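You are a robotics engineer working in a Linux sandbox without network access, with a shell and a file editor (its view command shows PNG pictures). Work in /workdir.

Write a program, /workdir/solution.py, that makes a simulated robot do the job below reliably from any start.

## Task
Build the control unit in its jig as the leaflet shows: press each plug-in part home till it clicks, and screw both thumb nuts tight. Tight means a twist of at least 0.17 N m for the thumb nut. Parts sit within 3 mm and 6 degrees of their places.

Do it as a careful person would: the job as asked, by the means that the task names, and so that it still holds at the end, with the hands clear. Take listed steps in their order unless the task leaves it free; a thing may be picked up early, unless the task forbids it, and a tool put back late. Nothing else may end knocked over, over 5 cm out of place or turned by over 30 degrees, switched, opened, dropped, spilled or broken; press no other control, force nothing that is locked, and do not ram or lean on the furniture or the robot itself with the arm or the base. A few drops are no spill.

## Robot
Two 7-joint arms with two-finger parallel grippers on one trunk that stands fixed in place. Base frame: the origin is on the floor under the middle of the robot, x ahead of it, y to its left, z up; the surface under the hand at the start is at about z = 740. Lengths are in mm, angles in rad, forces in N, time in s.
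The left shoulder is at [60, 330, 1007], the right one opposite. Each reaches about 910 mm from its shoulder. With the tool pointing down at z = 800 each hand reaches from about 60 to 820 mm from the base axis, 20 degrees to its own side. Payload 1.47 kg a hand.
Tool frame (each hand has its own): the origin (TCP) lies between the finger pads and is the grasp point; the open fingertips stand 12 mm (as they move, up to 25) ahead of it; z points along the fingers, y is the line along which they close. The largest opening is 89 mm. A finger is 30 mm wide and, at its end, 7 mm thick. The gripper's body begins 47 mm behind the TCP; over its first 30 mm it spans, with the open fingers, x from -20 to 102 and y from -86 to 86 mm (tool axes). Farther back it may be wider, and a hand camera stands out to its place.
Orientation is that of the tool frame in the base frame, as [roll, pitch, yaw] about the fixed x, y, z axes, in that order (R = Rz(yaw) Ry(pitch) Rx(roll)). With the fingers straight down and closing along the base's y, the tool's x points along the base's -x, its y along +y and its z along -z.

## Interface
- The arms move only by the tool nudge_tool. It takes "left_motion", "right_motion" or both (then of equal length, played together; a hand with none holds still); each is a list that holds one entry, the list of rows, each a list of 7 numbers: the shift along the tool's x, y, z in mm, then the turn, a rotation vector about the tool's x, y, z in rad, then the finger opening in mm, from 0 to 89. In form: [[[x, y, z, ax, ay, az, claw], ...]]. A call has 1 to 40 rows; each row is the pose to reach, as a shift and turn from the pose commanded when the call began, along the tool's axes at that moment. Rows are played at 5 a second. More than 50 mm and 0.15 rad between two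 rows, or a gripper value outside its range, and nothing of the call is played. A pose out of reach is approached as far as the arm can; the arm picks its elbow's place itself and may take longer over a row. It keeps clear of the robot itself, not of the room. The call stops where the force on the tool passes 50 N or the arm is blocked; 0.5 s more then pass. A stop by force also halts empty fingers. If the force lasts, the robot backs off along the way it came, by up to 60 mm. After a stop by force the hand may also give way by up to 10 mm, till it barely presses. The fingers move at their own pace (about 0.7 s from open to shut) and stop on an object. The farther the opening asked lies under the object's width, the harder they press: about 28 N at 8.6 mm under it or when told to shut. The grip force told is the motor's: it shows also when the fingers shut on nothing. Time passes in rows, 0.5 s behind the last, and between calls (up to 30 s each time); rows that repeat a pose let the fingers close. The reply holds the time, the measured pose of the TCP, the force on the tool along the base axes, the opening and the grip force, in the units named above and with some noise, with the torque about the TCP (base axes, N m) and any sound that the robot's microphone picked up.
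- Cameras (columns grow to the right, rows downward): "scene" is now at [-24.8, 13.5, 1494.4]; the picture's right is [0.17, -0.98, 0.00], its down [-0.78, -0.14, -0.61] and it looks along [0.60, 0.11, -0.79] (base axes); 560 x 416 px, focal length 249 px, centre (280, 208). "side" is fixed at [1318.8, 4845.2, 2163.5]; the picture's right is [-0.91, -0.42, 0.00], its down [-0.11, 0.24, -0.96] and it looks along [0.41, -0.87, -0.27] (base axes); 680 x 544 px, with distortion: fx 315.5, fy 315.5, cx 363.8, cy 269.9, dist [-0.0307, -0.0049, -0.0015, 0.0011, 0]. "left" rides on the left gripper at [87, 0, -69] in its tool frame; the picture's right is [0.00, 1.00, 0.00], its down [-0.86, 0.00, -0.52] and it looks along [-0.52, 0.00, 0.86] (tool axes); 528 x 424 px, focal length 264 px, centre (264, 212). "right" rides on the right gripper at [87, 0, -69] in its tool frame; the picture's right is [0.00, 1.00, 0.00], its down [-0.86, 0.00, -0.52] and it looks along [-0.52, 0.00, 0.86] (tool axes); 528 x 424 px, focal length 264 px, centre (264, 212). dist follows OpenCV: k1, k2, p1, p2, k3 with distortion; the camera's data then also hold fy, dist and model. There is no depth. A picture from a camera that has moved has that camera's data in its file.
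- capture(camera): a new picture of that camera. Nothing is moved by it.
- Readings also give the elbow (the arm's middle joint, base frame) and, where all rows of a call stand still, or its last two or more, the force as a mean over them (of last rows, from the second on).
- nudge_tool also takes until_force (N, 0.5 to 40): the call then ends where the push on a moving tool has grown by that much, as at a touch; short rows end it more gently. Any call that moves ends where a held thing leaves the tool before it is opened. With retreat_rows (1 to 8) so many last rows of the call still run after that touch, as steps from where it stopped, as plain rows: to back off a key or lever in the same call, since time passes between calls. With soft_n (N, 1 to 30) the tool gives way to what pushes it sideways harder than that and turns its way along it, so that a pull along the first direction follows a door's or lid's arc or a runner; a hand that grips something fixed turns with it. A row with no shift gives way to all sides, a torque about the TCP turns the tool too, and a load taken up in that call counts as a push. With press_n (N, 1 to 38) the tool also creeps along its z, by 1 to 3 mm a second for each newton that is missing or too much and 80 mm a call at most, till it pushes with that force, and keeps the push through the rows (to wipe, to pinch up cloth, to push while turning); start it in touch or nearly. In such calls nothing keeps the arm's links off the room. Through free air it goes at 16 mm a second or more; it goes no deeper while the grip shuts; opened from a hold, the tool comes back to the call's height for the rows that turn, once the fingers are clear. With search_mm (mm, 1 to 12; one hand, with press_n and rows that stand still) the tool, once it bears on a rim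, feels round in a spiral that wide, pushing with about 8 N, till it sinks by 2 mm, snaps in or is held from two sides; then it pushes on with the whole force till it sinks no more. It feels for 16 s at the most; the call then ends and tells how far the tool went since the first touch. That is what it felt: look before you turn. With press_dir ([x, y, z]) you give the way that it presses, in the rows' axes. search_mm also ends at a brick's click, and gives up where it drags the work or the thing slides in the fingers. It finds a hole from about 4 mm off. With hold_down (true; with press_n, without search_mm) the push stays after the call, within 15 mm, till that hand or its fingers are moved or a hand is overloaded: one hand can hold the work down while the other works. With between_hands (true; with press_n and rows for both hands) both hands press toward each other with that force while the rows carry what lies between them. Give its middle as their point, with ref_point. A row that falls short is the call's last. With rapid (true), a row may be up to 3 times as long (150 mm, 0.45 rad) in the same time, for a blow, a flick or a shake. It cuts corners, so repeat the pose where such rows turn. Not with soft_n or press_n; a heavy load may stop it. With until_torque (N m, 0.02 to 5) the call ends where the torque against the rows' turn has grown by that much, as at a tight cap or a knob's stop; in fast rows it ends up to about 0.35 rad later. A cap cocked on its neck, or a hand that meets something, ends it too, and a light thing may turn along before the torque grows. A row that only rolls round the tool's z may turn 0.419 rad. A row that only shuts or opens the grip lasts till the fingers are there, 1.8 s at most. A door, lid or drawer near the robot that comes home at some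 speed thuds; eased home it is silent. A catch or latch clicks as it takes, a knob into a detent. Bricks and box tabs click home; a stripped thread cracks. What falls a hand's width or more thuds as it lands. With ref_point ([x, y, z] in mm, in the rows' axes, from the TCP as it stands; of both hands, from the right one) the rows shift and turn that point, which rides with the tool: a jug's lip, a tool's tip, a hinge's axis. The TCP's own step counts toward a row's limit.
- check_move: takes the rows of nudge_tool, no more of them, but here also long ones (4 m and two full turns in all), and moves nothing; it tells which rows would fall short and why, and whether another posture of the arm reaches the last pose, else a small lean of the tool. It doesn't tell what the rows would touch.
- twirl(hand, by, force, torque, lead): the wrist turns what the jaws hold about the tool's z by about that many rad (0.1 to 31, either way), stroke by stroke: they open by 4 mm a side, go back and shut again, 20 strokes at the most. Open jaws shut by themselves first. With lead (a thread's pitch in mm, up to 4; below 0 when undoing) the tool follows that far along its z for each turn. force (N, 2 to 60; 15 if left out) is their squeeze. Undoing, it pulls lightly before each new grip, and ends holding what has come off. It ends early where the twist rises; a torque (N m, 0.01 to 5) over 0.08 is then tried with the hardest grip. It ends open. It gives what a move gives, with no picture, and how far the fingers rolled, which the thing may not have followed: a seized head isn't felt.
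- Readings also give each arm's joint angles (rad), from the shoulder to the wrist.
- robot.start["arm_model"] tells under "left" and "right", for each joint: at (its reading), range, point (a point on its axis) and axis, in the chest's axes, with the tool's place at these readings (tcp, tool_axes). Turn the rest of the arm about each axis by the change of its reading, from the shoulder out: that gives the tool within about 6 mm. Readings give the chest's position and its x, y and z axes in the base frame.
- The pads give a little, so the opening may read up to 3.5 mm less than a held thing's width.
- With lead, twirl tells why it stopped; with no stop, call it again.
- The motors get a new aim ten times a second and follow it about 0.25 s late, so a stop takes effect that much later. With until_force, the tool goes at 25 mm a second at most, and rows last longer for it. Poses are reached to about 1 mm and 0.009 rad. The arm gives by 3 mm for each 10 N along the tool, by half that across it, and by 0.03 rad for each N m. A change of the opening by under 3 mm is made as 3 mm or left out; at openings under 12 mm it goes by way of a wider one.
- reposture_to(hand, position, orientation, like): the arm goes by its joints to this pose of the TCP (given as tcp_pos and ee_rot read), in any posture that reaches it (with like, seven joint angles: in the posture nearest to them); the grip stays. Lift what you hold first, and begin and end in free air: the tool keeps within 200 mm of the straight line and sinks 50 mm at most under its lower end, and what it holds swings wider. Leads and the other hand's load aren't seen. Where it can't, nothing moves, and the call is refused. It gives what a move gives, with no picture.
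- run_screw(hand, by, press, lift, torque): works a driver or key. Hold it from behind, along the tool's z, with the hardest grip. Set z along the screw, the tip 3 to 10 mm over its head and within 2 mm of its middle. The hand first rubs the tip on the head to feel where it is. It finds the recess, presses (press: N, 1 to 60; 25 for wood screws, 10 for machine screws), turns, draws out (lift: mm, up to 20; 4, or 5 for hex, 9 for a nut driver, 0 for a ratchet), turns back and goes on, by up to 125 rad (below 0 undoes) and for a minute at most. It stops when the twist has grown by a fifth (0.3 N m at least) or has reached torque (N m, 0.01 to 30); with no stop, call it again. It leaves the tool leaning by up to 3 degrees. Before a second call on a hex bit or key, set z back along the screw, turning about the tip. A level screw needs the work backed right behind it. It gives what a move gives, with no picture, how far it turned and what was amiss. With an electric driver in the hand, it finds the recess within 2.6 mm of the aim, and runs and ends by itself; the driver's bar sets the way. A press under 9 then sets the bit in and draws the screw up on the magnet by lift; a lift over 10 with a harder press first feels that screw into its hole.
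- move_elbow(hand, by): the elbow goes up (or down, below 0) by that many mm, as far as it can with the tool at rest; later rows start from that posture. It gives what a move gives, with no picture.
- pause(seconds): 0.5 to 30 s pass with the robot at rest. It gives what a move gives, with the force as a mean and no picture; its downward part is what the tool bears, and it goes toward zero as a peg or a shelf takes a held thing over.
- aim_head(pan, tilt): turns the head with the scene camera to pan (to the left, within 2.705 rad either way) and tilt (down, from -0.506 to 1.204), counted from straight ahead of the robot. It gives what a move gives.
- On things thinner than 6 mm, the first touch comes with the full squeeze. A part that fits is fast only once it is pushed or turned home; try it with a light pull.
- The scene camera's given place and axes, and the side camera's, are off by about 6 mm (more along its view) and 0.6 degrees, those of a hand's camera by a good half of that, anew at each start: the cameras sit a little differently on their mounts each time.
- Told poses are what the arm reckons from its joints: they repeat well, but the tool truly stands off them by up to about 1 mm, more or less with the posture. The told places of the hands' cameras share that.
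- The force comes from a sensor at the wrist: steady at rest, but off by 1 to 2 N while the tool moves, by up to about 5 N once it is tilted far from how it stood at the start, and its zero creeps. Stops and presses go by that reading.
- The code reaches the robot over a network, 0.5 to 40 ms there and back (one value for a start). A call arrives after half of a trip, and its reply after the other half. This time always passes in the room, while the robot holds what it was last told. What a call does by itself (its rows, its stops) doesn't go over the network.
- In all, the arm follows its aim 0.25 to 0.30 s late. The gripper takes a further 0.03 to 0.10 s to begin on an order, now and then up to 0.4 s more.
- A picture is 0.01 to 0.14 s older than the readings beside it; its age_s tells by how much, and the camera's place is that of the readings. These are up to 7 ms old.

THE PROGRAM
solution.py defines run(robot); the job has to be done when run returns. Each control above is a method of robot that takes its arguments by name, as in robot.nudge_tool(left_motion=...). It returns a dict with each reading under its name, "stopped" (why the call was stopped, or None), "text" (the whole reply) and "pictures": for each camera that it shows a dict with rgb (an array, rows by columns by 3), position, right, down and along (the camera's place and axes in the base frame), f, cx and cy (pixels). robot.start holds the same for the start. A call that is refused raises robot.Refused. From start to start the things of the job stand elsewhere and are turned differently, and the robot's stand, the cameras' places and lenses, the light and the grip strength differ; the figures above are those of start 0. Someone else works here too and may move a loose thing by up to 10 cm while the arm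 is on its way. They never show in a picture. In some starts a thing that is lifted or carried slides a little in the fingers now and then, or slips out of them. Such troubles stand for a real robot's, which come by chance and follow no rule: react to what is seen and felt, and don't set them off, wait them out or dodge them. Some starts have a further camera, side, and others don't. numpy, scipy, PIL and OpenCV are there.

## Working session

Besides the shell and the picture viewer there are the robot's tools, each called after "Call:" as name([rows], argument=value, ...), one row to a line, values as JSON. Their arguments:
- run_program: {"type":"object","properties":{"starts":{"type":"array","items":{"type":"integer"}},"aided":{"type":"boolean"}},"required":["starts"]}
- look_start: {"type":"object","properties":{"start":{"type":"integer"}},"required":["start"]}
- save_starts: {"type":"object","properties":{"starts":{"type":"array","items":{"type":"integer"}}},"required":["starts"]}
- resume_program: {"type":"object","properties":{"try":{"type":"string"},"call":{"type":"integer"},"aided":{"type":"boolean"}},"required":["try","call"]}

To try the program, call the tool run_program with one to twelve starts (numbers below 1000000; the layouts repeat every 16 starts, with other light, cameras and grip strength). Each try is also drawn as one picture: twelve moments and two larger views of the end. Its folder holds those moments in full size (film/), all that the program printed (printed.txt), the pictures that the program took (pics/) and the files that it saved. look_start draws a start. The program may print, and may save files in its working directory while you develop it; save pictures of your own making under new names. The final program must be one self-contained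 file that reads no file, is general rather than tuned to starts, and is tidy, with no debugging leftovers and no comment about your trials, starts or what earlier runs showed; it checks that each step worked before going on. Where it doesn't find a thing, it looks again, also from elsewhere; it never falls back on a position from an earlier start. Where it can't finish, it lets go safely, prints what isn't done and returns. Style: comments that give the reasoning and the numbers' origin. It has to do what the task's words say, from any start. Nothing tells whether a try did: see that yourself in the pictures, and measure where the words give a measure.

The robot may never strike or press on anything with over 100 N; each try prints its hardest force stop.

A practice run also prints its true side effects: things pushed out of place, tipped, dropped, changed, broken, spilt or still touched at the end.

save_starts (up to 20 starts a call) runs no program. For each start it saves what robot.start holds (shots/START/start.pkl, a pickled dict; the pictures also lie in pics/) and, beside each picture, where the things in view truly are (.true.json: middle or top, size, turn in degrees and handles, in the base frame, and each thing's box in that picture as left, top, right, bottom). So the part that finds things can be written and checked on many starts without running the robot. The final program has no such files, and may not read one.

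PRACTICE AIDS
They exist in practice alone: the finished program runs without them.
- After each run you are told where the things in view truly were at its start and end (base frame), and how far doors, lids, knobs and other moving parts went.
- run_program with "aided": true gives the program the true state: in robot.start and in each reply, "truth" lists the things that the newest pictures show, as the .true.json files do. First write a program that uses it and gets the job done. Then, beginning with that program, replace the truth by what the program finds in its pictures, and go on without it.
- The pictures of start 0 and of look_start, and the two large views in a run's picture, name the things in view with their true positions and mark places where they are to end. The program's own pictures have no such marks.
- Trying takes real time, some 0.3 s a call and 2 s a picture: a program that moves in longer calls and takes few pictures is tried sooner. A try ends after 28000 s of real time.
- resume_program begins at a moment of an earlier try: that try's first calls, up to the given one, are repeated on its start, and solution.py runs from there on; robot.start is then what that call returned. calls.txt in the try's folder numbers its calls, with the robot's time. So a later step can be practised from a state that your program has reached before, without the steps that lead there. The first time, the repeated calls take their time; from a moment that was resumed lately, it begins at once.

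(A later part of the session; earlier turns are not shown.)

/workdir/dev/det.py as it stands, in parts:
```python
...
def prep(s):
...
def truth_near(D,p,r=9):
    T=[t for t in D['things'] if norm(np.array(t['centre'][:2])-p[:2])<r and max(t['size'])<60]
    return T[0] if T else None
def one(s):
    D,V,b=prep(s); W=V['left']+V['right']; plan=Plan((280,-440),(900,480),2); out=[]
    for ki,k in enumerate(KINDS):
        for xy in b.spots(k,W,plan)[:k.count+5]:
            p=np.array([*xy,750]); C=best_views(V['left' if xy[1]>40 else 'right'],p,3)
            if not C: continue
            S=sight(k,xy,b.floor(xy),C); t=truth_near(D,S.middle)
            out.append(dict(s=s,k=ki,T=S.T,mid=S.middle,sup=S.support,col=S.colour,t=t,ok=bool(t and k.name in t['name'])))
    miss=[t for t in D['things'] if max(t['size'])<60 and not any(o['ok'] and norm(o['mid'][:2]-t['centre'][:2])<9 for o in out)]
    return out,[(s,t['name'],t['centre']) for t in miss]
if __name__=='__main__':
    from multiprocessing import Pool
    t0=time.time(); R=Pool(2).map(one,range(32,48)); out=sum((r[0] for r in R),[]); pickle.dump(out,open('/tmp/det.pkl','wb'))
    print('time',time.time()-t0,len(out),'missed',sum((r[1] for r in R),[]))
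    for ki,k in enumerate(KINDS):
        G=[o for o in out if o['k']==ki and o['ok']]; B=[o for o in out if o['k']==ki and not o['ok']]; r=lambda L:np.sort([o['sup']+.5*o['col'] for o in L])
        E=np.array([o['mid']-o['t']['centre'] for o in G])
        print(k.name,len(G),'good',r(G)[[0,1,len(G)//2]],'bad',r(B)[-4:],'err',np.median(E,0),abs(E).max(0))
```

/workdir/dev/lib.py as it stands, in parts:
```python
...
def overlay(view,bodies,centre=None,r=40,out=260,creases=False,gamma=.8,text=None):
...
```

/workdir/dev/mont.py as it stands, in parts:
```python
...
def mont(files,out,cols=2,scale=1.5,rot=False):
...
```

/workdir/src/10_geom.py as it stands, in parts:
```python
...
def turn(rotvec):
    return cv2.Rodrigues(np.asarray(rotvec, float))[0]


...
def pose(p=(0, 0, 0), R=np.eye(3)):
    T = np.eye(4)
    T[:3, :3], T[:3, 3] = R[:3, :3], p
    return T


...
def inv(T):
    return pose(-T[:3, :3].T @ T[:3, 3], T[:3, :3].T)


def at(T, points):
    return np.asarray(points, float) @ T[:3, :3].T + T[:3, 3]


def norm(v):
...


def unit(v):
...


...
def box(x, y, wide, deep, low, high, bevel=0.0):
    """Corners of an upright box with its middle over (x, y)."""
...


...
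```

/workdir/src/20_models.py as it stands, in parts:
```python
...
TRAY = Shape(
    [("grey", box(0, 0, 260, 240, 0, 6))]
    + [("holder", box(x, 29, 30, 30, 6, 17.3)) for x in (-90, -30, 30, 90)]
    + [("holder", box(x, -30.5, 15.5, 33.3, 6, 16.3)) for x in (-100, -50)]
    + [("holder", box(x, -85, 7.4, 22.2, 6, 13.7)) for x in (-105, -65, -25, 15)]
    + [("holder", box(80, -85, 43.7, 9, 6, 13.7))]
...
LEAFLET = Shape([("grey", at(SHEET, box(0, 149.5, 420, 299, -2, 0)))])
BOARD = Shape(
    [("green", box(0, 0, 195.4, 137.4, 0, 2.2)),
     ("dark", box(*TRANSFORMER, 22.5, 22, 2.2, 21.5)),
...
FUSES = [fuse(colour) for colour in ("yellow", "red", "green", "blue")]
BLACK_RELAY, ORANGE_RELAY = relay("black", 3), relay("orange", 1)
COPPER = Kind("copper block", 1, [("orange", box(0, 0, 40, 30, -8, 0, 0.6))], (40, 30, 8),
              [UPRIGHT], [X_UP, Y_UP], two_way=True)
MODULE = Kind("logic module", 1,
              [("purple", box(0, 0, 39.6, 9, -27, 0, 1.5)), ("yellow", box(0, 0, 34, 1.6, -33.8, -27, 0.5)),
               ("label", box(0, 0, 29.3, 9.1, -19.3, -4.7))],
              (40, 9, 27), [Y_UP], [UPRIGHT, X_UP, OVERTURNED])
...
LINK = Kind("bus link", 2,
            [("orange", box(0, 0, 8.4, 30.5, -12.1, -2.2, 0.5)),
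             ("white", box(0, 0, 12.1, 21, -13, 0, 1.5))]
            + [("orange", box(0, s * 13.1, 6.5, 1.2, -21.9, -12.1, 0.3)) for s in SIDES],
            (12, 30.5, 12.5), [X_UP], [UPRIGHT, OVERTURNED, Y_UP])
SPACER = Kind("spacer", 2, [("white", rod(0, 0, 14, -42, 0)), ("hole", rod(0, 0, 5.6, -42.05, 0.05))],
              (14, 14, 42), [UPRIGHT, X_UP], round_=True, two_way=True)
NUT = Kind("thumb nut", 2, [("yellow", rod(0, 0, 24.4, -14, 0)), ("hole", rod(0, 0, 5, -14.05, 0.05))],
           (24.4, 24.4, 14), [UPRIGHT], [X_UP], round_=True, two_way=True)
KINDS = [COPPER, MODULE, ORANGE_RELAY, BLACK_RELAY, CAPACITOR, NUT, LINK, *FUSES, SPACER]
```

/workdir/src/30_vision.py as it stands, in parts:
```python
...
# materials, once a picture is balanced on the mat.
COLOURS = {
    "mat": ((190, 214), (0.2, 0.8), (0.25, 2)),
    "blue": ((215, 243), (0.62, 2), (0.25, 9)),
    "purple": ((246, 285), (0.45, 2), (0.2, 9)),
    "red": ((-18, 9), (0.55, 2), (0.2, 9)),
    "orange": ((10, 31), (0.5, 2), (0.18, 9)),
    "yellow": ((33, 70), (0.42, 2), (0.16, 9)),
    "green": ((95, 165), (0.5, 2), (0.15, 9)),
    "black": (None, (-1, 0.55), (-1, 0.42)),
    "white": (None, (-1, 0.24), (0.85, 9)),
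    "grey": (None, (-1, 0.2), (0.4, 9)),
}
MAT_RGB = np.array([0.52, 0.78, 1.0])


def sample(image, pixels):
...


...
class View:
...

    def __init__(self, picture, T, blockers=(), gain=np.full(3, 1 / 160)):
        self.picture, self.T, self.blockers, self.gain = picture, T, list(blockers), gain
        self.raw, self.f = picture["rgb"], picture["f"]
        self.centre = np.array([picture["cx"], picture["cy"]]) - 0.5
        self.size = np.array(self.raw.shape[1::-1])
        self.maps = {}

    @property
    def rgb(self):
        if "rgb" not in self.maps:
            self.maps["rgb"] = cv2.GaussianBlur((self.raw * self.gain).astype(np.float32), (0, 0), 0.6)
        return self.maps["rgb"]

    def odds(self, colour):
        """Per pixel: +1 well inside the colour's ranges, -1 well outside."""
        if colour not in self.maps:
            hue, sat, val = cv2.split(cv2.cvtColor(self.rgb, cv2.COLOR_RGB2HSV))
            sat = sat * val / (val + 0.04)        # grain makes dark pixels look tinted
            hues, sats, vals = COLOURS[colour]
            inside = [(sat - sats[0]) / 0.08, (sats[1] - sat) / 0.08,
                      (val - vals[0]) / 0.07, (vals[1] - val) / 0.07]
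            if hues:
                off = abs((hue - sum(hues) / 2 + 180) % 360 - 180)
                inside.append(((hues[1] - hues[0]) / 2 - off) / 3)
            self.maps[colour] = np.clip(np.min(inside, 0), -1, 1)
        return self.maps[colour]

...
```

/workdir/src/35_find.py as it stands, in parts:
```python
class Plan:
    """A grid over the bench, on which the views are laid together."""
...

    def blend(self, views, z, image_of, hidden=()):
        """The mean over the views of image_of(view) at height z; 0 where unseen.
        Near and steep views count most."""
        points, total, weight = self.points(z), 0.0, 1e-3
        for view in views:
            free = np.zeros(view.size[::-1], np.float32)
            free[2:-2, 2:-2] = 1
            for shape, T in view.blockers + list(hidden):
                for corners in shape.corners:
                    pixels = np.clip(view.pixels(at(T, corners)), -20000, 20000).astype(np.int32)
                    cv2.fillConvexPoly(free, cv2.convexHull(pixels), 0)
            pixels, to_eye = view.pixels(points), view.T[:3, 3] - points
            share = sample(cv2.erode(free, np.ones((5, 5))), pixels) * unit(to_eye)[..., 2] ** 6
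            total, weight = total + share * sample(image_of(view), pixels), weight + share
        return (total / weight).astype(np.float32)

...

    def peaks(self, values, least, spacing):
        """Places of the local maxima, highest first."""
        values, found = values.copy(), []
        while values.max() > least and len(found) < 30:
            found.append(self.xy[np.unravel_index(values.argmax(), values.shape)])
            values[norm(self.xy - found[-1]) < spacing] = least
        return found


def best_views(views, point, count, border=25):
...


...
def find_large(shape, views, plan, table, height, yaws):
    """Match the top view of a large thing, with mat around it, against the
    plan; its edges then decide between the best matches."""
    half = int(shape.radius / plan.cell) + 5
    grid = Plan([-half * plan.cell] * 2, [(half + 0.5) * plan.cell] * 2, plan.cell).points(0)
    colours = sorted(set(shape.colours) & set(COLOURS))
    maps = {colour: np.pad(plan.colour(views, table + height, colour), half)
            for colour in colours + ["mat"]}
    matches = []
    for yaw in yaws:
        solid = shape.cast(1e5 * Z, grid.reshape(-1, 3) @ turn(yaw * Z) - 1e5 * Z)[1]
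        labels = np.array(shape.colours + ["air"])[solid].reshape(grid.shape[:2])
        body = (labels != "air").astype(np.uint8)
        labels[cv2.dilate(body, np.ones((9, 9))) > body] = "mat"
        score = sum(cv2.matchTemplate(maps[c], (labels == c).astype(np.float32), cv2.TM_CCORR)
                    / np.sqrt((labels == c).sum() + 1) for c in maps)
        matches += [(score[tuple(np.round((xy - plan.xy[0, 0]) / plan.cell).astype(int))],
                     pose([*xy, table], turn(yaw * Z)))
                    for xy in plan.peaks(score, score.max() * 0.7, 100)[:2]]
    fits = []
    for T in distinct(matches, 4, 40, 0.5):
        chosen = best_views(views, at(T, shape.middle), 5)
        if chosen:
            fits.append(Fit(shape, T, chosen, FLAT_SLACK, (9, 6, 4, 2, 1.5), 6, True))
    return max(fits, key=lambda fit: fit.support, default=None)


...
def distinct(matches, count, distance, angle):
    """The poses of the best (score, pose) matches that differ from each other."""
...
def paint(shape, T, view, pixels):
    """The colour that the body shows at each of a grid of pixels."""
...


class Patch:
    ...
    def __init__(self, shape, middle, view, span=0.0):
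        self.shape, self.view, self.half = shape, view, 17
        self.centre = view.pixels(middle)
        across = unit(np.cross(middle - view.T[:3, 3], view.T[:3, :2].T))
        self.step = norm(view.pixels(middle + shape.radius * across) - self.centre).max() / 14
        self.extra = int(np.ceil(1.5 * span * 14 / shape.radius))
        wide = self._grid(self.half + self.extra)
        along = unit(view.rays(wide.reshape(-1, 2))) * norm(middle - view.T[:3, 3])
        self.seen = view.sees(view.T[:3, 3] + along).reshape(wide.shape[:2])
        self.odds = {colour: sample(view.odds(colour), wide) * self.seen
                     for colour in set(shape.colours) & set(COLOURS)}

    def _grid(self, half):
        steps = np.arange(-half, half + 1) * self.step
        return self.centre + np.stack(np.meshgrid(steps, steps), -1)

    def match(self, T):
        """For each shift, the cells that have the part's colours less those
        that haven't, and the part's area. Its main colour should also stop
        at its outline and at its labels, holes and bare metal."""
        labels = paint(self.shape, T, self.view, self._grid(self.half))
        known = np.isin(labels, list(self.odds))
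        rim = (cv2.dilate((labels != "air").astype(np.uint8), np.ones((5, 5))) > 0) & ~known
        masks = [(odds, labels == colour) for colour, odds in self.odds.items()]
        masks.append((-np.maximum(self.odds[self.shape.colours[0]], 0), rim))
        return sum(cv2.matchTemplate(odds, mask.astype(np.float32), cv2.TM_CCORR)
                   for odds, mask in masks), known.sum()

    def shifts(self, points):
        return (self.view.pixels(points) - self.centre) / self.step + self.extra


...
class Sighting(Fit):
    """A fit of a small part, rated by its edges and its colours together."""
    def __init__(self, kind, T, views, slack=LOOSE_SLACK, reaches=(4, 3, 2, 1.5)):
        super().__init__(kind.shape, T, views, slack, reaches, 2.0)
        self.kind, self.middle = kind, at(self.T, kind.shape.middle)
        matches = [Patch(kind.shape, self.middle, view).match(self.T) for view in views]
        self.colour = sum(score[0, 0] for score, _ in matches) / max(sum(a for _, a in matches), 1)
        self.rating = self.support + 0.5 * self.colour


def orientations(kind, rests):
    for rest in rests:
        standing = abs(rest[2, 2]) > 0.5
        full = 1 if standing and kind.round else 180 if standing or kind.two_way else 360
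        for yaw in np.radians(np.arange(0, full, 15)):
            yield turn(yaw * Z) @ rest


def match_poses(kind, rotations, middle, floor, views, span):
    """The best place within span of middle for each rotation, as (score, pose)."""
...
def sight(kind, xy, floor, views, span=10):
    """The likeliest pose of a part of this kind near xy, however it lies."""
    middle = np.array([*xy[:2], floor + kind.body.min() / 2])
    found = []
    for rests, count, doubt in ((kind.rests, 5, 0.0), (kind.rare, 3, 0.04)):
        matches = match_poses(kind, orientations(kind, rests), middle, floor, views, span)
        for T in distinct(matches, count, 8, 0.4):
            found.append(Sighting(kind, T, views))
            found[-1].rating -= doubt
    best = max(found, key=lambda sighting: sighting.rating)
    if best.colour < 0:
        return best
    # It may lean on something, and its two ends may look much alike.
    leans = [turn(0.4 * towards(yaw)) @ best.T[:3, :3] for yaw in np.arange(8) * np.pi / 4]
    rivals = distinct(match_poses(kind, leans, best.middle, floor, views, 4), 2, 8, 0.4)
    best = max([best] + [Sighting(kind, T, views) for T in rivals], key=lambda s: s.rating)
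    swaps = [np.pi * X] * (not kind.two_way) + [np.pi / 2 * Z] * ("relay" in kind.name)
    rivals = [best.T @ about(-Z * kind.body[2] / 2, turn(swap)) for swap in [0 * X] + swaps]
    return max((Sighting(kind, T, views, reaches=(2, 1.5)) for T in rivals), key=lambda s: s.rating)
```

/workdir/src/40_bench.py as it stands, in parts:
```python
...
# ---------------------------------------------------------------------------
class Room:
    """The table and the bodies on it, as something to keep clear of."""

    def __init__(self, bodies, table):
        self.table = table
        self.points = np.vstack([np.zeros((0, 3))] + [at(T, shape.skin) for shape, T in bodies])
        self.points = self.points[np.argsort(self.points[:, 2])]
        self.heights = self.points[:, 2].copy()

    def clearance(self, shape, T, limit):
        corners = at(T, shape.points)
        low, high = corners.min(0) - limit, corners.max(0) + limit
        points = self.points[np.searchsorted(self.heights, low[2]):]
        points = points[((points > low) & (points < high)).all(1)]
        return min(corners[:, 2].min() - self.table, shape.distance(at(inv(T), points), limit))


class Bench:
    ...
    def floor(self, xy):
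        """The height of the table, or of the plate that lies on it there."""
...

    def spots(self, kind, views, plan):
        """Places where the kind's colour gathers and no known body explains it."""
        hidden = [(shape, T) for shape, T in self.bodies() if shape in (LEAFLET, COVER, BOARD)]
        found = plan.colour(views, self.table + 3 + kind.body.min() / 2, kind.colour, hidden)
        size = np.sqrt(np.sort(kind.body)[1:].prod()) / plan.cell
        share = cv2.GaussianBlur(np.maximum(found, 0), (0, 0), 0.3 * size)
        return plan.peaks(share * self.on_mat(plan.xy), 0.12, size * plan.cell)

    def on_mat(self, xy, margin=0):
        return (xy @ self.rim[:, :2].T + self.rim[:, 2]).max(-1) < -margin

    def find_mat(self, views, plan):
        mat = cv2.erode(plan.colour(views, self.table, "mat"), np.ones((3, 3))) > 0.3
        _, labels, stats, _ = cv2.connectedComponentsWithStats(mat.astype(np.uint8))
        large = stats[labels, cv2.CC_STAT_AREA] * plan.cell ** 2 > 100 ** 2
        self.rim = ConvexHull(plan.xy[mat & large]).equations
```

View /workdir/v/a.png

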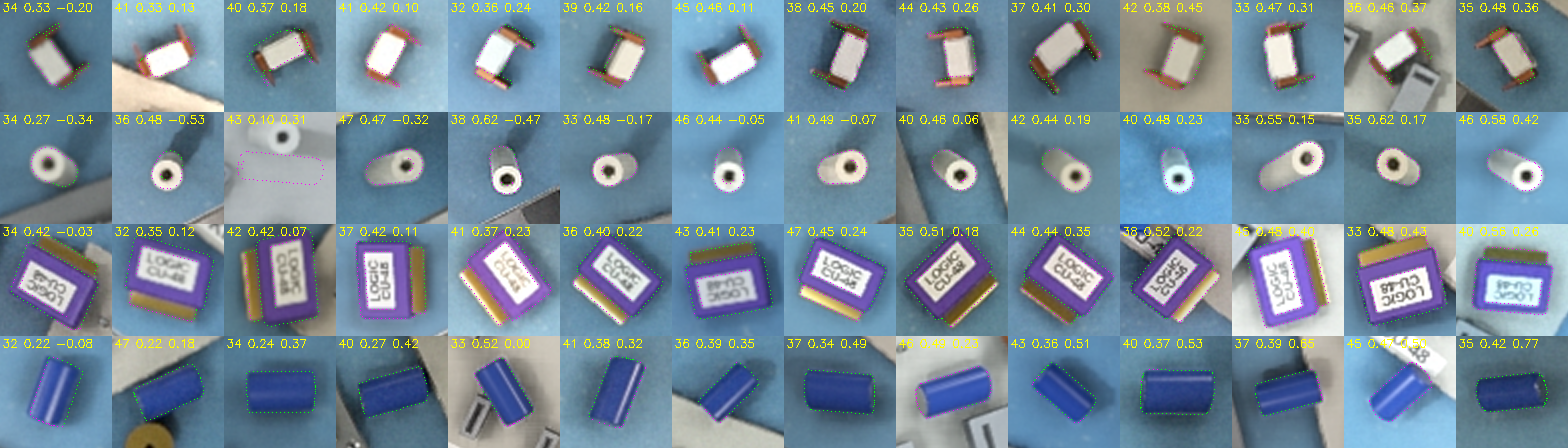

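```bash
cd /workdir; python - <<'E'
p='src/30_vision.py'; s=open(p).read()
a=s.index('COLOURS = {'); b=s.index('MAT_RGB')
s=s[:a]+'''COLOURS = {
    "mat": ((190, 214), (0.2, 0.8), (0.25, 2)),
    "blue": ((216, 239), (0.45, 2), (0.18, 9)),
    "purple": ((242, 280), (0.33, 2), (0.2, 9)),
    "red": ((-18, 9), (0.42, 2), (0.2, 9)),
    "orange": ((10, 32), (0.33, 2), (0.12, 9)),
    "yellow": ((33, 70), (0.32, 2), (0.12, 9)),
    "green": ((110, 143), (0.45, 2), (0.3, 9)),
    "board": ((130, 170), (0.2, 2), (0.15, 9)),
    "black": (None, (-1, 0.5), (-1, 0.46)),
    "hole": (None, (-1, 2), (-1, 0.6)),
    "white": (None, (-1, 0.24), (0.6, 9)),
    "grey": (None, (-1, 0.2), (0.4, 9)),
}
'''+s[b:]
s=s.replace('''    def odds(self, colour):''','''    @property
    def edges(self):
        """Per pixel: 0 where the picture is even or only grainy, 1 at a clear edge."""
        if "edges" not in self.maps:
            slope = norm(np.dstack(np.gradient(cv2.GaussianBlur(self.rgb, (0, 0), 0.6), axis=(0, 1))))
            self.maps["edges"] = np.clip((slope - 0.025) / 0.07, 0, 1)
        return self.maps["edges"]

    def odds(self, colour):''')
open(p,'w').write(s)
p='src/20_models.py'; s=open(p).read()
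s=s.replace('[("grey", box(0, 0, 260, 240, 0, 6))]','[("grey", box(0, 0, 260, 240, 0, 6)), ("label", box(0, -111.5, 68.5, 11.2, 5.5, 6.1))]').replace('[("green", box(0, 0, 195.4','[("board", box(0, 0, 195.4')
open(p,'w').write(s)
p='src/35_find.py'; s=open(p).read()
a=s.index('    def blend('); b=s.index('    def peaks(')
s=s[:a]+'''    def holds(self, point):
        return bool(((point[:2] >= self.xy[0, 0]) & (point[:2] <= self.xy[-1, -1])).all())

    def blend(self, views, z, colour, hidden=()):
        """The mean over the views of a colour's odds (None: of their edges) at
        height z, 0 where unseen. hidden lists the corners of what to leave out."""
        points, total, weight = self.points(z), 0.0, 1e-2
        for view in views:
            free = np.zeros(view.size[::-1], np.float32)
            free[2:-2, 2:-2] = 1
            own = [at(T, corners) for shape, T in view.blockers for corners in shape.corners]
            for corners in own + list(hidden):
                pixels = np.clip(view.pixels(corners), -20000, 20000).astype(np.int32)
                cv2.fillConvexPoly(free, cv2.convexHull(pixels), 0)
            pixels, steep = view.pixels(points), unit(view.T[:3, 3] - points)[..., 2]
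            share = sample(cv2.erode(free, np.ones((7, 7))), pixels) * steep ** 6
            total = total + share * sample(view.odds(colour) if colour else view.edges, pixels)
            weight = weight + share
        return (total / weight).astype(np.float32)

'''+s[b:]
s=s.replace('plan.colour(','plan.blend(')
s=s.replace('''                     for colour in set(shape.colours) & set(COLOURS)}

    def _grid''','''                     for colour in set(shape.colours) & set(COLOURS)}
        if "white" in self.odds:                  # on the pale tray, white proves nothing
            border = np.r_[self.odds["white"][[0, -1]].ravel(), self.odds["white"][:, [0, -1]].ravel()]
            self.odds["white"] = np.minimum(self.odds["white"], 1 - np.mean(border > 0)).astype(np.float32)
        self.edges = sample(view.edges, wide) * self.seen

    def _grid''')
a=s.index('    def match(self, T):'); b=s.index('    def shifts(')
s=s[:a]+'''    def match(self, T, edge_weight=1.0):
        """For each shift, the cells that have the part's colours less those
        that haven't, and the part's area. Its main colour should also stop
        at its outline and at its labels and bare metal."""
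        labels = paint(self.shape, T, self.view, self._grid(self.half))
        known, body = np.isin(labels, list(self.odds)), (labels != "air").astype(np.uint8)
        rim = (cv2.dilate(body, np.ones((5, 5))) > 0) & ~known
        masks = [(odds, labels == colour) for colour, odds in self.odds.items()]
        masks.append((-np.maximum(self.odds[self.shape.colours[0]], 0), rim))
        main = (labels == self.shape.colours[0]).astype(np.uint8)
        masks.append((self.edges, cv2.morphologyEx(main, cv2.MORPH_GRADIENT, np.ones((3, 3)))
                      * edge_weight / 2))
        return sum(cv2.matchTemplate(odds, mask.astype(np.float32), cv2.TM_CCORR)
                   for odds, mask in masks), known.sum()

'''+s[b:]
s=s.replace("view).match(self.T) for","view).match(self.T, 0) for")
s=s.replace('''def orientations(kind, rests):
    for rest in rests:
        standing = abs(rest[2, 2]) > 0.5
        full = 1 if standing and kind.round else 180 if standing or kind.two_way else 360
        for yaw in np.radians(np.arange(0, full, 15)):
            yield turn(yaw * Z) @ rest
''','''def orientations(kind, rest):
    standing = abs(rest[2, 2]) > 0.5
    full = 1 if standing and kind.round else 180 if standing or kind.two_way else 360
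    return [turn(yaw * Z) @ rest for yaw in np.radians(np.arange(0, full, 15))]
''')
s=s.replace('''    for rests, count, doubt in ((kind.rests, 5, 0.0), (kind.rare, 3, 0.04)):
        matches = match_poses(kind, orientations(kind, rests), middle, floor, views, span)
        for T in distinct(matches, count, 8, 0.4):
            found.append(Sighting(kind, T, views))
            found[-1].rating -= doubt
''','''    for rests, count, doubt in ((kind.rests, 3, 0.0), (kind.rare, 1, 0.04)):
        for rest in rests:
            matches = match_poses(kind, orientations(kind, rest), middle, floor, views, span)
            for T in distinct(matches, count, 8, 0.4):
                found.append(Sighting(kind, T, views))
                found[-1].rating -= doubt
''').replace("if best.colour < 0:","if best.rating < 0.2:")
open(p,'w').write(s)
p='src/40_bench.py'; s=open(p).read()
a=s.index('    def spots('); b=s.index('    def on_mat(')
s=s[:a]+'''    def spots(self, kind, views, plan):
        """Places where the kind's colour gathers and no known body explains it."""
        alike = {kind.colour, *LOOK_ALIKES.get(kind.colour, ())}
        hidden = [at(T, corners) for shape, T in self.bodies()
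                  for colour, corners in zip(shape.colours, shape.corners)
                  if colour in alike or shape is LEAFLET]
        found = plan.blend(views, self.table + 3 + kind.body.min() / 2, kind.colour, hidden)
        size = np.sqrt(np.sort(kind.body)[1:].prod())
        share = cv2.GaussianBlur(np.maximum(found + 0.3, 0) * (found != 0), (0, 0), 0.45 * size / plan.cell)
        least = 0.04 if kind is LINK else 0.12    # a link shows only thin strips of copper
        return plan.peaks(share * self.on_mat(plan.xy), least, size)[:kind.count + 5]

    def odd_spots(self, views, plan):
        """Places with edges that nothing known explains: a spacer has the tray's
        colour. They are sought at the top of one that stands, then of one that lies."""
        bodies = self.bodies() + [(part.kind.shape, part.T) for part in self.loose]
        hidden = [at(T, corners) for shape, T in bodies for corners in shape.corners[shape is TRAY:]]
        hidden += list(at(self.large[TRAY], TRAY.edges[TRAY.owners == 0, :2]))
        return [xy for height, blur, least in ((45, 4, 0.45), (10, 8, 0.15))
                for xy in plan.peaks(cv2.GaussianBlur(plan.blend(views, self.table + height, None, hidden),
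                                                      (0, 0), blur / plan.cell)
                                     * self.on_mat(plan.xy, 12), least, 30)[:4]]

    def take_stock(self, view_sets, plan):
        """Renew what is known of the loose parts within the plan. Each set of views
        is of one camera; a part is fitted in the set that sees it best."""
        def seen(kind, xy):
            point = np.array([*xy, self.table + 10])
            chosen = min((best_views(own, point, 3) for own in view_sets),
                         key=lambda best: sum(norm(view.T[:3, 3] - point) - 600 for view in best))
            return [sight(kind, xy, self.floor(xy), chosen)] if chosen else []

        def admit(found):
            for part in sorted(found, key=lambda part: -part.rating - part.kind.shape.radius / 150):
                if part.rating > LEAST_RATING and not any(map(part.overlaps, self.loose)):
                    self.loose.append(part)

        views = [view for own in view_sets for view in own]
        wanted = [kind for kind in KINDS
                  if sum(shape is kind.shape for shape, _ in self.fitted) < kind.count]
        self.loose = [part for part in self.loose if not plan.holds(part.middle)]
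        admit(part for kind in wanted if kind is not SPACER
              for xy in self.spots(kind, views, plan) for part in seen(kind, xy))
        if SPACER in wanted:
            admit(part for xy in self.odd_spots(views, plan) for part in seen(SPACER, xy))

'''+s[b:]
s=s.replace('plan.colour(','plan.blend(').replace('''class Room:''','''LOOK_ALIKES = {"black": ("dark", "hole"), "yellow": ("gold", "stop")}
LEAST_RATING = 0.28


class Room:''')
open(p,'w').write(s)
p='src/35_find.py'; s=open(p).read()
s=s.replace('''        self.rating = self.support + 0.5 * self.colour
''','''        self.rating = self.support + 0.5 * self.colour

    def overlaps(self, other):
        """Whether the two claim the same place, as seen from above."""
        level = pose(Z * (self.middle[2] - other.middle[2]))
        step = inv(self.T) @ level @ other.T
        ours, theirs = self.kind.shape, other.kind.shape
        return norm(self.middle - other.middle) < 45 and any(
            ((points > shape.low) & (points < shape.high)).all(1).mean() > 0.15
            for shape, points in ((ours, at(step, theirs.skin)), (theirs, at(inv(step), ours.skin))))
''')
open(p,'w').write(s)
p='dev/det.py'; s=open(p).read()
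s=s[:s.index('def one(s)')]+'''def one(s):
    D,V,b=prep(s); plan=Plan((280,-440),(900,480),2); b.take_stock([V['left'],V['right']],plan); out=[]
    for k in KINDS:
        for i,S in enumerate(sorted([p for p in b.loose if p.kind is k],key=lambda p:-p.rating)):
            t=truth_near(D,S.middle); v=best_views(V['left']+V['right'],S.middle,1,5)[0]
            out.append(dict(s=s,k=k.name,rank=i-k.count,mid=S.middle,r=S.rating,t=t,ok=bool(t and k.name in t['name']),tilt=np.degrees(np.arccos(S.T[2,2])),im=overlay(v,[(k.shape,S.T)],S.middle,28,112,text=f"{s} {k.name[:8]} {S.rating:.2f}")))
    miss=[(s,t['name'],t['centre']) for t in D['things'] if max(t['size'])<60 and not any(o['ok'] and norm(o['mid'][:2]-t['centre'][:2])<9 for o in out)]
    return out,miss,[(s,k.name) for k in KINDS if sum(p.kind is k for p in b.loose)<k.count]
if __name__=='__main__':
    from multiprocessing import Pool
    t0=time.time(); R=Pool(2).map(one,range(32,48)); out=sum((r[0] for r in R),[]); pickle.dump(out,open('/tmp/det.pkl','wb'))
    print('time',time.time()-t0,len(out),'missed',sum((r[1] for r in R),[])[:20],'short',sum((r[2] for r in R),[]))
    for k in KINDS:
        G=[o for o in out if o['k']==k.name and o['rank']<0]; B=[o for o in out if o['k']==k.name and o['rank']>=0]; r=lambda L:np.sort([o['r'] for o in L])
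        print(k.name,len(G),'good',r(G)[[0,1,len(G)//2]],'extra',len(B),r(B)[-3:],'tilt off',sum(abs(o['tilt']-o['t']['tilt'])>15 for o in G if o['ok']))
    ims=[o['im'] for o in sorted(out,key=lambda o:-o['r']) if o['rank']>=0][:28]+[o['im'] for o in sorted(out,key=lambda o:o['r']) if o['rank']<0][:14]
    mont(ims,'/workdir/v/a.png',14,1)
'''
open(p,'w').write(s)
E
OMP_NUM_THREADS=1 python dev/det.py
```

```text
multiprocessing.pool.RemoteTraceback: 
"""
Traceback (most recent call last):
  File "/workdir/dev/det.py", line 20, in one
    t=truth_near(D,S.middle); v=best_views(V['left']+V['right'],S.middle,1,5)[0]
                                ~~~~~~~~~~~~~~~~~~~~~~~~~~~~~~~~~~~~~~~~~~~~~^^^
IndexError: list index out of range
"""

The above exception was the direct cause of the following exception:

Traceback (most recent call last):
  File "/workdir/dev/det.py", line 26, in <module>
    t0=time.time(); R=Pool(2).map(one,range(32,48)); out=sum((r[0] for r in R),[]); pickle.dump(out,open('/tmp/det.pkl','wb'))
                      ~~~~~~~~~~~^^^^^^^^^^^^^^^^^^
IndexError: list index out of range
```

```bash
cd /workdir; python - <<'E'
p='src/40_bench.py'; s=open(p).read()
s=s.replace('''            return [sight(kind, xy, self.floor(xy), chosen)] if chosen else []
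''','''            found = [sight(kind, xy, self.floor(xy), chosen)] if chosen else []
            return [part for part in found if best_views(chosen, part.middle, 1, 15)]
''')
open(p,'w').write(s)
E
OMP_NUM_THREADS=1 python dev/det.py
```

```text
time 197.50260829925537 277 missed [(32, 'bus link', [468.0, -192.0, 746.0]), (32, 'bus link', [711.0, 235.0, 746.0]), (33, 'bus link', [475.0, 325.0, 746.0]), (33, 'bus link', [770.0, 327.0, 746.0]), (34, 'blue fuse', [412.0, -109.0, 757.0]), (34, 'bus link', [368.0, 118.0, 746.0]), (34, 'bus link', [353.0, 170.0, 746.0]), (35, 'bus link', [370.0, 169.0, 746.0]), (35, 'bus link', [343.0, 15.0, 746.0]), (35, 'thumb nut', [373.0, -63.0, 750.0]), (36, 'bus link', [537.0, -84.0, 752.0]), (36, 'bus link', [731.0, 95.0, 746.0]), (37, 'bus link', [468.0, -234.0, 746.0]), (37, 'bus link', [829.0, -66.0, 746.0]), (38, 'bus link', [591.0, -312.0, 746.0]), (38, 'bus link', [455.0, -274.0, 746.0]), (39, 'bus link', [521.0, -357.0, 746.0]), (39, 'bus link', [464.0, -237.0, 757.0]), (40, 'black relay', [363.0, 84.0, 754.0]), (40, 'bus link', [362.0, 211.0, 746.0])] short [(32, 'bus link'), (33, 'bus link'), (34, 'bus link'), (34, 'blue fuse'), (35, 'thumb nut'), (35, 'bus link'), (36, 'bus link'), (37, 'bus link'), (38, 'bus link'), (39, 'bus link'), (40, 'bus link'), (41, 'bus link'), (42, 'bus link'), (43, 'bus link'), (43, 'green fuse'), (44, 'bus link'), (45, 'bus link'), (46, 'bus link'), (47, 'bus link')]
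copper block 16 good [0.52 0.65 0.81] extra 0 [] tilt off 1
logic module 16 good [0.55 0.62 0.74] extra 0 [] tilt off 0
orange relay 16 good [0.69 0.7  0.84] extra 0 [] tilt off 0
black relay 48 good [0.35 0.36 0.82] extra 8 [0.42 0.44 0.61] tilt off 1
capacitor 32 good [0.62 0.62 0.81] extra 0 [] tilt off 3
thumb nut 31 good [0.38 0.41 0.68] extra 0 [] tilt off 5Traceback (most recent call last):
  File "/workdir/dev/det.py", line 30, in <module>
    print(k.name,len(G),'good',r(G)[[0,1,len(G)//2]],'extra',len(B),r(B)[-3:],'tilt off',sum(abs(o['tilt']-o['t']['tilt'])>15 for o in G if o['ok']))
                               ~~~~^^^^^^^^^^^^^^^^^
IndexError: index 0 is out of bounds for axis 0 with size 0
```

```bash
cd /workdir; python - <<'E'
p='src/35_find.py'; s=open(p).read()
s=s.replace('''    def blend(self, views, z, colour, hidden=()):
        """The mean over the views of a colour's odds (None: of their edges) at
        height z, 0 where unseen. hidden lists the corners of what to leave out."""''','''    def blend(self, views, z, image_of, hidden=()):
        """The mean over the views of image_of(view) at height z, 0 where unseen.
        Steep views count most. hidden lists the corners of solids to leave out."""''')
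s=s.replace("sample(view.odds(colour) if colour else view.edges, pixels)","sample(image_of(view), pixels)")
s=s.replace('''    def peaks(self, values, least, spacing):''','''    def colour(self, views, z, colour):
        return self.blend(views, z, lambda view: view.odds(colour))

    def blur(self, values, width):
        return cv2.GaussianBlur(values, (0, 0), width / self.cell)

    def peaks(self, values, least, spacing):''').replace("np.pad(plan.blend(","np.pad(plan.colour(")
open(p,'w').write(s)
p='src/40_bench.py'; s=open(p).read()
a=s.index("        found = plan.blend(views, self.table + 3"); b=s.index("    def odd_spots")
s=s[:a]+'''        found = plan.blend(views, self.table + 3 + kind.body.min() / 2,
                           lambda view: np.maximum(view.odds(kind.colour), 0), hidden)
        size = np.sqrt(np.sort(kind.body)[1:].prod())
        share = plan.blur(found, 0.6 * size) * self.on_mat(plan.xy)
        # A link shows only thin strips of copper, so little has to be enough.
        return plan.peaks(share, 0.025, size)[:kind.count + 5]

'''+s[b:]
a=s.index("        return [xy for height, blur, least"); b=s.index("    def take_stock")
s=s[:a]+'''        spots = []
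        for height, width, least in ((45, 4, 0.45), (10, 8, 0.15)):
            edges = plan.blend(views, self.table + height, lambda view: view.edges, hidden)
            spots += plan.peaks(plan.blur(edges, width) * self.on_mat(plan.xy, 12), least, 30)[:4]
        return spots

'''+s[b:]
s=s.replace('plan.blend(views, self.table, "mat")','plan.colour(views, self.table, "mat")')
open(p,'w').write(s)
E
cat > /tmp/a.py <<'E'
import sys; sys.path.insert(0,'/workdir/dev')
from det import *
for s,k in ((32,LINK),(33,LINK),(34,FUSES[3]),(35,NUT),(40,BLACK_RELAY),(43,FUSES[2])):
    D,V,b=prep(s); plan=Plan((280,-440),(900,480),2); print(s,k.name,[t['centre'] for t in D['things'] if k.name in t['name']],[b.on_mat(np.array(t['centre'][:2])) for t in D['things'] if k.name in t['name']])
    for xy in b.spots(k,V['left']+V['right'],plan):
        C=best_views(V['left' if xy[1]>40 else 'right'],np.array([*xy,750]),3); S=sight(k,xy,b.floor(xy),C); print('  ',xy,round(b.floor(xy)),S.middle.round(),round(S.support,2),round(S.colour,2))
E
python /tmp/a.py
```

```text
32 bus link [[468.0, -192.0, 746.0], [711.0, 235.0, 746.0]] [np.True_, np.True_]
   [724 120] 740 [718. 132. 756.] 0.15 -0.35
   [ 706 -214] 740 [ 698. -219.  755.] 0.12 -0.27
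   [716 102] 740 [723. 107. 755.] 0.19 -0.05
   [732 138] 740 [728. 136. 755.] 0.16 -0.34
   [712 136] 740 [718. 132. 756.] 0.15 -0.34
   [704 118] 740 [712. 117. 756.] 0.16 -0.54
   [736 104] 740 [729. 110. 755.] 0.18 -0.09
33 bus link [[475.0, 325.0, 746.0], [770.0, 327.0, 746.0]] [np.True_, np.True_]
   [738 -52] 740 [726. -57. 758.] 0.12 -0.33
   [488  72] 740 [500.  77. 755.] 0.08 -0.1
   [720 -44] 740 [710. -45. 751.] 0.04 0.08
   [752 -66] 740 [749. -62. 755.] 0.11 -0.37
   [722 -64] 740 [717. -72. 745.] 0.14 -0.11
   [502  58] 746 [495.  47. 767.] 0.08 0.19
   [756 -44] 740 [752. -55. 755.] 0.09 -0.4
34 blue fuse [[412.0, -109.0, 757.0]] [np.True_]
   [ 394 -270] 740 [ 389. -259.  749.] 0.15 0.67
   [656 114] 740 [652. 123. 747.] 0.07 0.55
   [ 404 -282] 740 [ 404. -276.  748.] 0.17 0.6
   [ 384 -258] 740 [ 389. -259.  749.] 0.15 0.67
   [658 130] 740 [659. 126. 746.] 0.07 0.66
   [646 102] 740 [650. 101. 748.] 0.13 0.52
35 thumb nut [[373.0, -63.0, 750.0]] [np.True_]
   [ 598 -114] 746 [ 599. -115.  754.] 0.46 0.89
   [372 -62] 740 [371. -61. 753.] 0.28 0.48
   [ 382 -114] 740 [ 379. -117.  750.] 0.28 0.1
   [ 612 -134] 740 [ 598. -115.  755.] 0.3 0.79
   [378 -86] 740 [374. -73. 762.] 0.22 -0.0
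   [ 584 -134] 746 [ 594. -122.  758.] 0.11 0.12
   [578  96] 740 [579.  93. 754.] 0.19 -0.05
40 black relay [[667.0, 2.0, 754.0], [751.0, -128.0, 754.0], [363.0, 84.0, 754.0]] [np.True_, np.True_, np.True_]
   [774 336] 803 [784. 343. 827.] 0.2 -0.39
   [ 748 -126] 740 [ 751. -128.  754.] 0.43 0.69
   [320 478] 740 [308. 470. 767.] 0.16 0.03
   [662   2] 740 [666.   2. 755.] 0.47 0.73
   [360  84] 740 [363.  83. 755.] 0.47 0.72
   [ 320 -232] 740 [ 308. -242.  764.] 0.08 0.19
   [794 316] 830 [800. 317. 854.] 0.26 -0.57
   [754 356] 740 [767. 345. 753.] 0.13 -0.25
43 green fuse [[345.0, 79.0, 742.0]] [np.True_]
   [348  80] 740 [344.  78. 742.] 0.35 0.38
   [338  92] 740 [346.  78. 746.] 0.22 0.4
   [358  68] 740 [348.  83. 750.] 0.19 0.59
   [338  68] 740 [345.  78. 742.] 0.35 0.38
   [358  92] 740 [345.  78. 746.] 0.22 0.41
   [422 372] 742 [429. 370. 744.] 0.14 -0.87
```

```bash
cd /workdir; python - <<'E'
p='src/35_find.py'; s=open(p).read()
s=s.replace('''        values, found = values.copy(), []
''','''        values, found = np.where(values < cv2.dilate(values, np.ones((3, 3))), least, values), []
''')
open(p,'w').write(s)
p='src/40_bench.py'; s=open(p).read()
a=s.index("    def spots("); b=s.index("    def on_mat(")
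s=s[:a]+'''    def explained(self, colours=None):
        """The solids of these colours (None: of all) in the large and the fitted things,
        the leaflet with its drawings, and the loose parts that are beyond doubt."""
        sure = [(part.kind.shape, part.T) for part in self.loose if part.rating > SURE_RATING]
        return [at(T, corners) for shape, T in sure for corners in shape.corners] + [
            at(T, corners) for shape, T in self.bodies()
            for colour, corners in zip(shape.colours, shape.corners)
            if (not colours or colour in colours or shape is LEAFLET) and corners is not TRAY.corners[0]]

    def spots(self, kind, views, plan):
        """Places where the kind's colour gathers and nothing known explains it."""
        if kind is SPACER:
            return self.odd_spots(views, plan)
        found = plan.blend(views, self.table + 3 + kind.body.min() / 2,
                           lambda view: np.maximum(view.odds(kind.colour), 0),
                           self.explained({kind.colour, *LOOK_ALIKES.get(kind.colour, ())}))
        size = np.sqrt(np.sort(kind.body)[1:].prod())
        share = plan.blur(found, 0.6 * size) * self.on_mat(plan.xy)
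        # A link shows only thin strips of copper, so little has to be enough.
        return plan.peaks(share, 0.025, size)[:kind.count + 3]

    def odd_spots(self, views, plan):
        """Places with edges that nothing known explains: a spacer has the tray's
        colour. They are sought at the top of one that stands, then of one that lies."""
        hidden = self.explained() + list(at(self.large[TRAY], TRAY.edges[TRAY.owners == 0, :2]))
        spots = []
        for height, width, least in ((45, 4, 0.45), (10, 8, 0.15)):
            edges = plan.blend(views, self.table + height, lambda view: view.edges, hidden)
            spots += plan.peaks(plan.blur(edges, width) * self.on_mat(plan.xy, 12), least, 30)[:4]
        return spots

    def take_stock(self, view_sets, plan):
        """Renew what is known of the loose parts within the plan, large ones first.
        Each set of views is of one camera; a part is fitted in the set that sees it best."""
        def seen(kind, xy):
            point = np.array([*xy, self.table + 10])
            chosen = min((best_views(own, point, 3) for own in view_sets),
                         key=lambda best: sum(norm(view.T[:3, 3] - point) - 600 for view in best[:2]))
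            parts = [sight(kind, xy, self.floor(xy), chosen)] if chosen else []
            return [part for part in parts
                    if part.rating > LEAST_RATING and best_views(chosen, part.middle, 1, 15)]

        views, found = [view for own in view_sets for view in own], []
        elsewhere = [part for part in self.loose if not plan.holds(part.middle)]
        self.loose = list(elsewhere)
        for kind in KINDS:
            if sum(shape is kind.shape for shape, _ in self.fitted) < kind.count:
                found += [part for xy in self.spots(kind, views, plan) for part in seen(kind, xy)]
                # Where two claim a place, the larger has the edge: it explains more.
                found.sort(key=lambda part: -part.rating - part.kind.shape.radius / 150)
                self.loose = []
                for part in found + elsewhere:
                    if not any(map(part.overlaps, self.loose)):
                        self.loose.append(part)

'''+s[b:]
s=s.replace("LEAST_RATING = 0.28","LEAST_RATING, SURE_RATING = 0.28, 0.6")
open(p,'w').write(s)
p='src/20_models.py'; s=open(p).read()
s=s.replace("KINDS = [COPPER, MODULE, ORANGE_RELAY, BLACK_RELAY,","KINDS = [MODULE, BLACK_RELAY, ORANGE_RELAY, COPPER,")
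open(p,'w').write(s)
E
OMP_NUM_THREADS=1 python dev/det.py
```

```text
time 135.24709153175354 303 missed [(40, 'black relay', [363.0, 84.0, 754.0]), (43, 'green fuse', [345.0, 79.0, 742.0]), (45, 'black relay', [370.0, 65.0, 754.0]), (47, 'white spacer', [588.0, 124.0, 767.0])] short [(40, 'black relay'), (43, 'green fuse')]
logic module 16 good [0.55 0.62 0.74] extra 0 [] tilt off 0
black relay 47 good [0.35 0.53 0.82] extra 6 [0.38 0.38 0.4 ] tilt off 1
orange relay 16 good [0.69 0.7  0.84] extra 0 [] tilt off 0
copper block 16 good [0.58 0.65 0.81] extra 0 [] tilt off 1
capacitor 32 good [0.62 0.62 0.79] extra 0 [] tilt off 3
thumb nut 32 good [0.38 0.44 0.68] extra 0 [] tilt off 5
bus link 32 good [0.46 0.46 0.66] extra 0 [] tilt off 4
yellow fuse 16 good [0.72 0.78 0.85] extra 5 [0.43 0.61 0.69] tilt off 0
red fuse 16 good [0.51 0.62 0.84] extra 0 [] tilt off 0
green fuse 15 good [0.52 0.54 0.63] extra 0 [] tilt off 1
blue fuse 16 good [0.57 0.58 0.74] extra 0 [] tilt off 1
spacer 32 good [0.32 0.37 0.75] extra 6 [0.36 0.44 0.46] tilt off 0
```

```bash
cd /workdir; cat > /tmp/a.py <<'E'
import sys; sys.path.insert(0,'/workdir/dev')
from det import *
out=pickle.load(open('/tmp/det.pkl','rb'))
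bad=[o for o in out if o['ok'] and abs(o['tilt']-o['t']['tilt'])>15 and abs(180-o['tilt']-o['t']['tilt'])>(15 if o['k'] in('thumb nut','copper block') else -1)]
print([(o['s'],o['k'],round(o['tilt']),o['t']['tilt']) for o in bad])
ims=[o['im'] for o in sorted(out,key=lambda o:-o['r']) if o['rank']>=0][:14]+[o['im'] for o in sorted(out,key=lambda o:o['r']) if o['rank']<0][:10]
for s,k,p in ((40,BLACK_RELAY,[363,84,754]),(43,FUSES[2],[345,79,742]),(45,BLACK_RELAY,[370,65,754]),(47,SPACER,[588,124,767])):
    D,V,b=prep(s); p=np.array(p,float)
    for h in ('left','right'):
        C=best_views(V[h],p,3); 
        if C: S=sight(k,p[:2],b.floor(p),C); print(s,h,[(v.T[:3,3]-p).round().tolist() for v in C],S.middle,round(S.support,2),round(S.colour,2))
    ims.append(overlay(best_views(V['left']+V['right'],p,1)[0],[],p,28,112))
mont(ims+[o['im'] for o in bad][:14],'v/a.png',14,1)
E
python /tmp/a.py
```

```text
[(32, 'bus link', 73, 90), (35, 'copper block', 17, 0), (36, 'capacitor', 79, 102), (36, 'bus link', 12, 90), (37, 'capacitor', 77, 103), (38, 'thumb nut', 17, 0), (39, 'green fuse', 108, 90), (41, 'thumb nut', 24, 0), (42, 'bus link', 172, 90), (43, 'black relay', 28, 61), (43, 'thumb nut', 23, 0), (43, 'bus link', 7, 90), (44, 'thumb nut', 16, 0), (45, 'capacitor', 77, 103), (46, 'thumb nut', 21, 0), (47, 'blue fuse', 70, 90)]
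40 left [[56.0, 58.0, 273.0]] [362.93  82.69 754.7 ] 0.47 0.72
40 right [[52.0, -147.0, 281.0], [213.0, -146.0, 282.0]] [361.61  84.36 755.65] 0.38 0.27
43 left [[78.0, 59.0, 289.0]] [344.5   78.05 742.41] 0.35 0.38
43 right [[74.0, -136.0, 286.0], [235.0, -137.0, 287.0]] [344.54  82.24 741.63] 0.35 -0.4
45 left [[51.0, 74.0, 278.0]] [369.88  65.54 753.92] 0.44 0.67
45 right [[48.0, -125.0, 278.0], [209.0, -123.0, 278.0]] [368.01  63.94 755.09] 0.49 0.11
47 left [[-5.0, 14.0, 263.0], [156.0, 13.0, 264.0], [-4.0, 236.0, 263.0]] [579.76 121.87 749.58] 0.26 0.06
47 right [[-7.0, -183.0, 262.0], [152.0, -183.0, 261.0]] [590.07 124.4  768.69] 0.42 0.16
```

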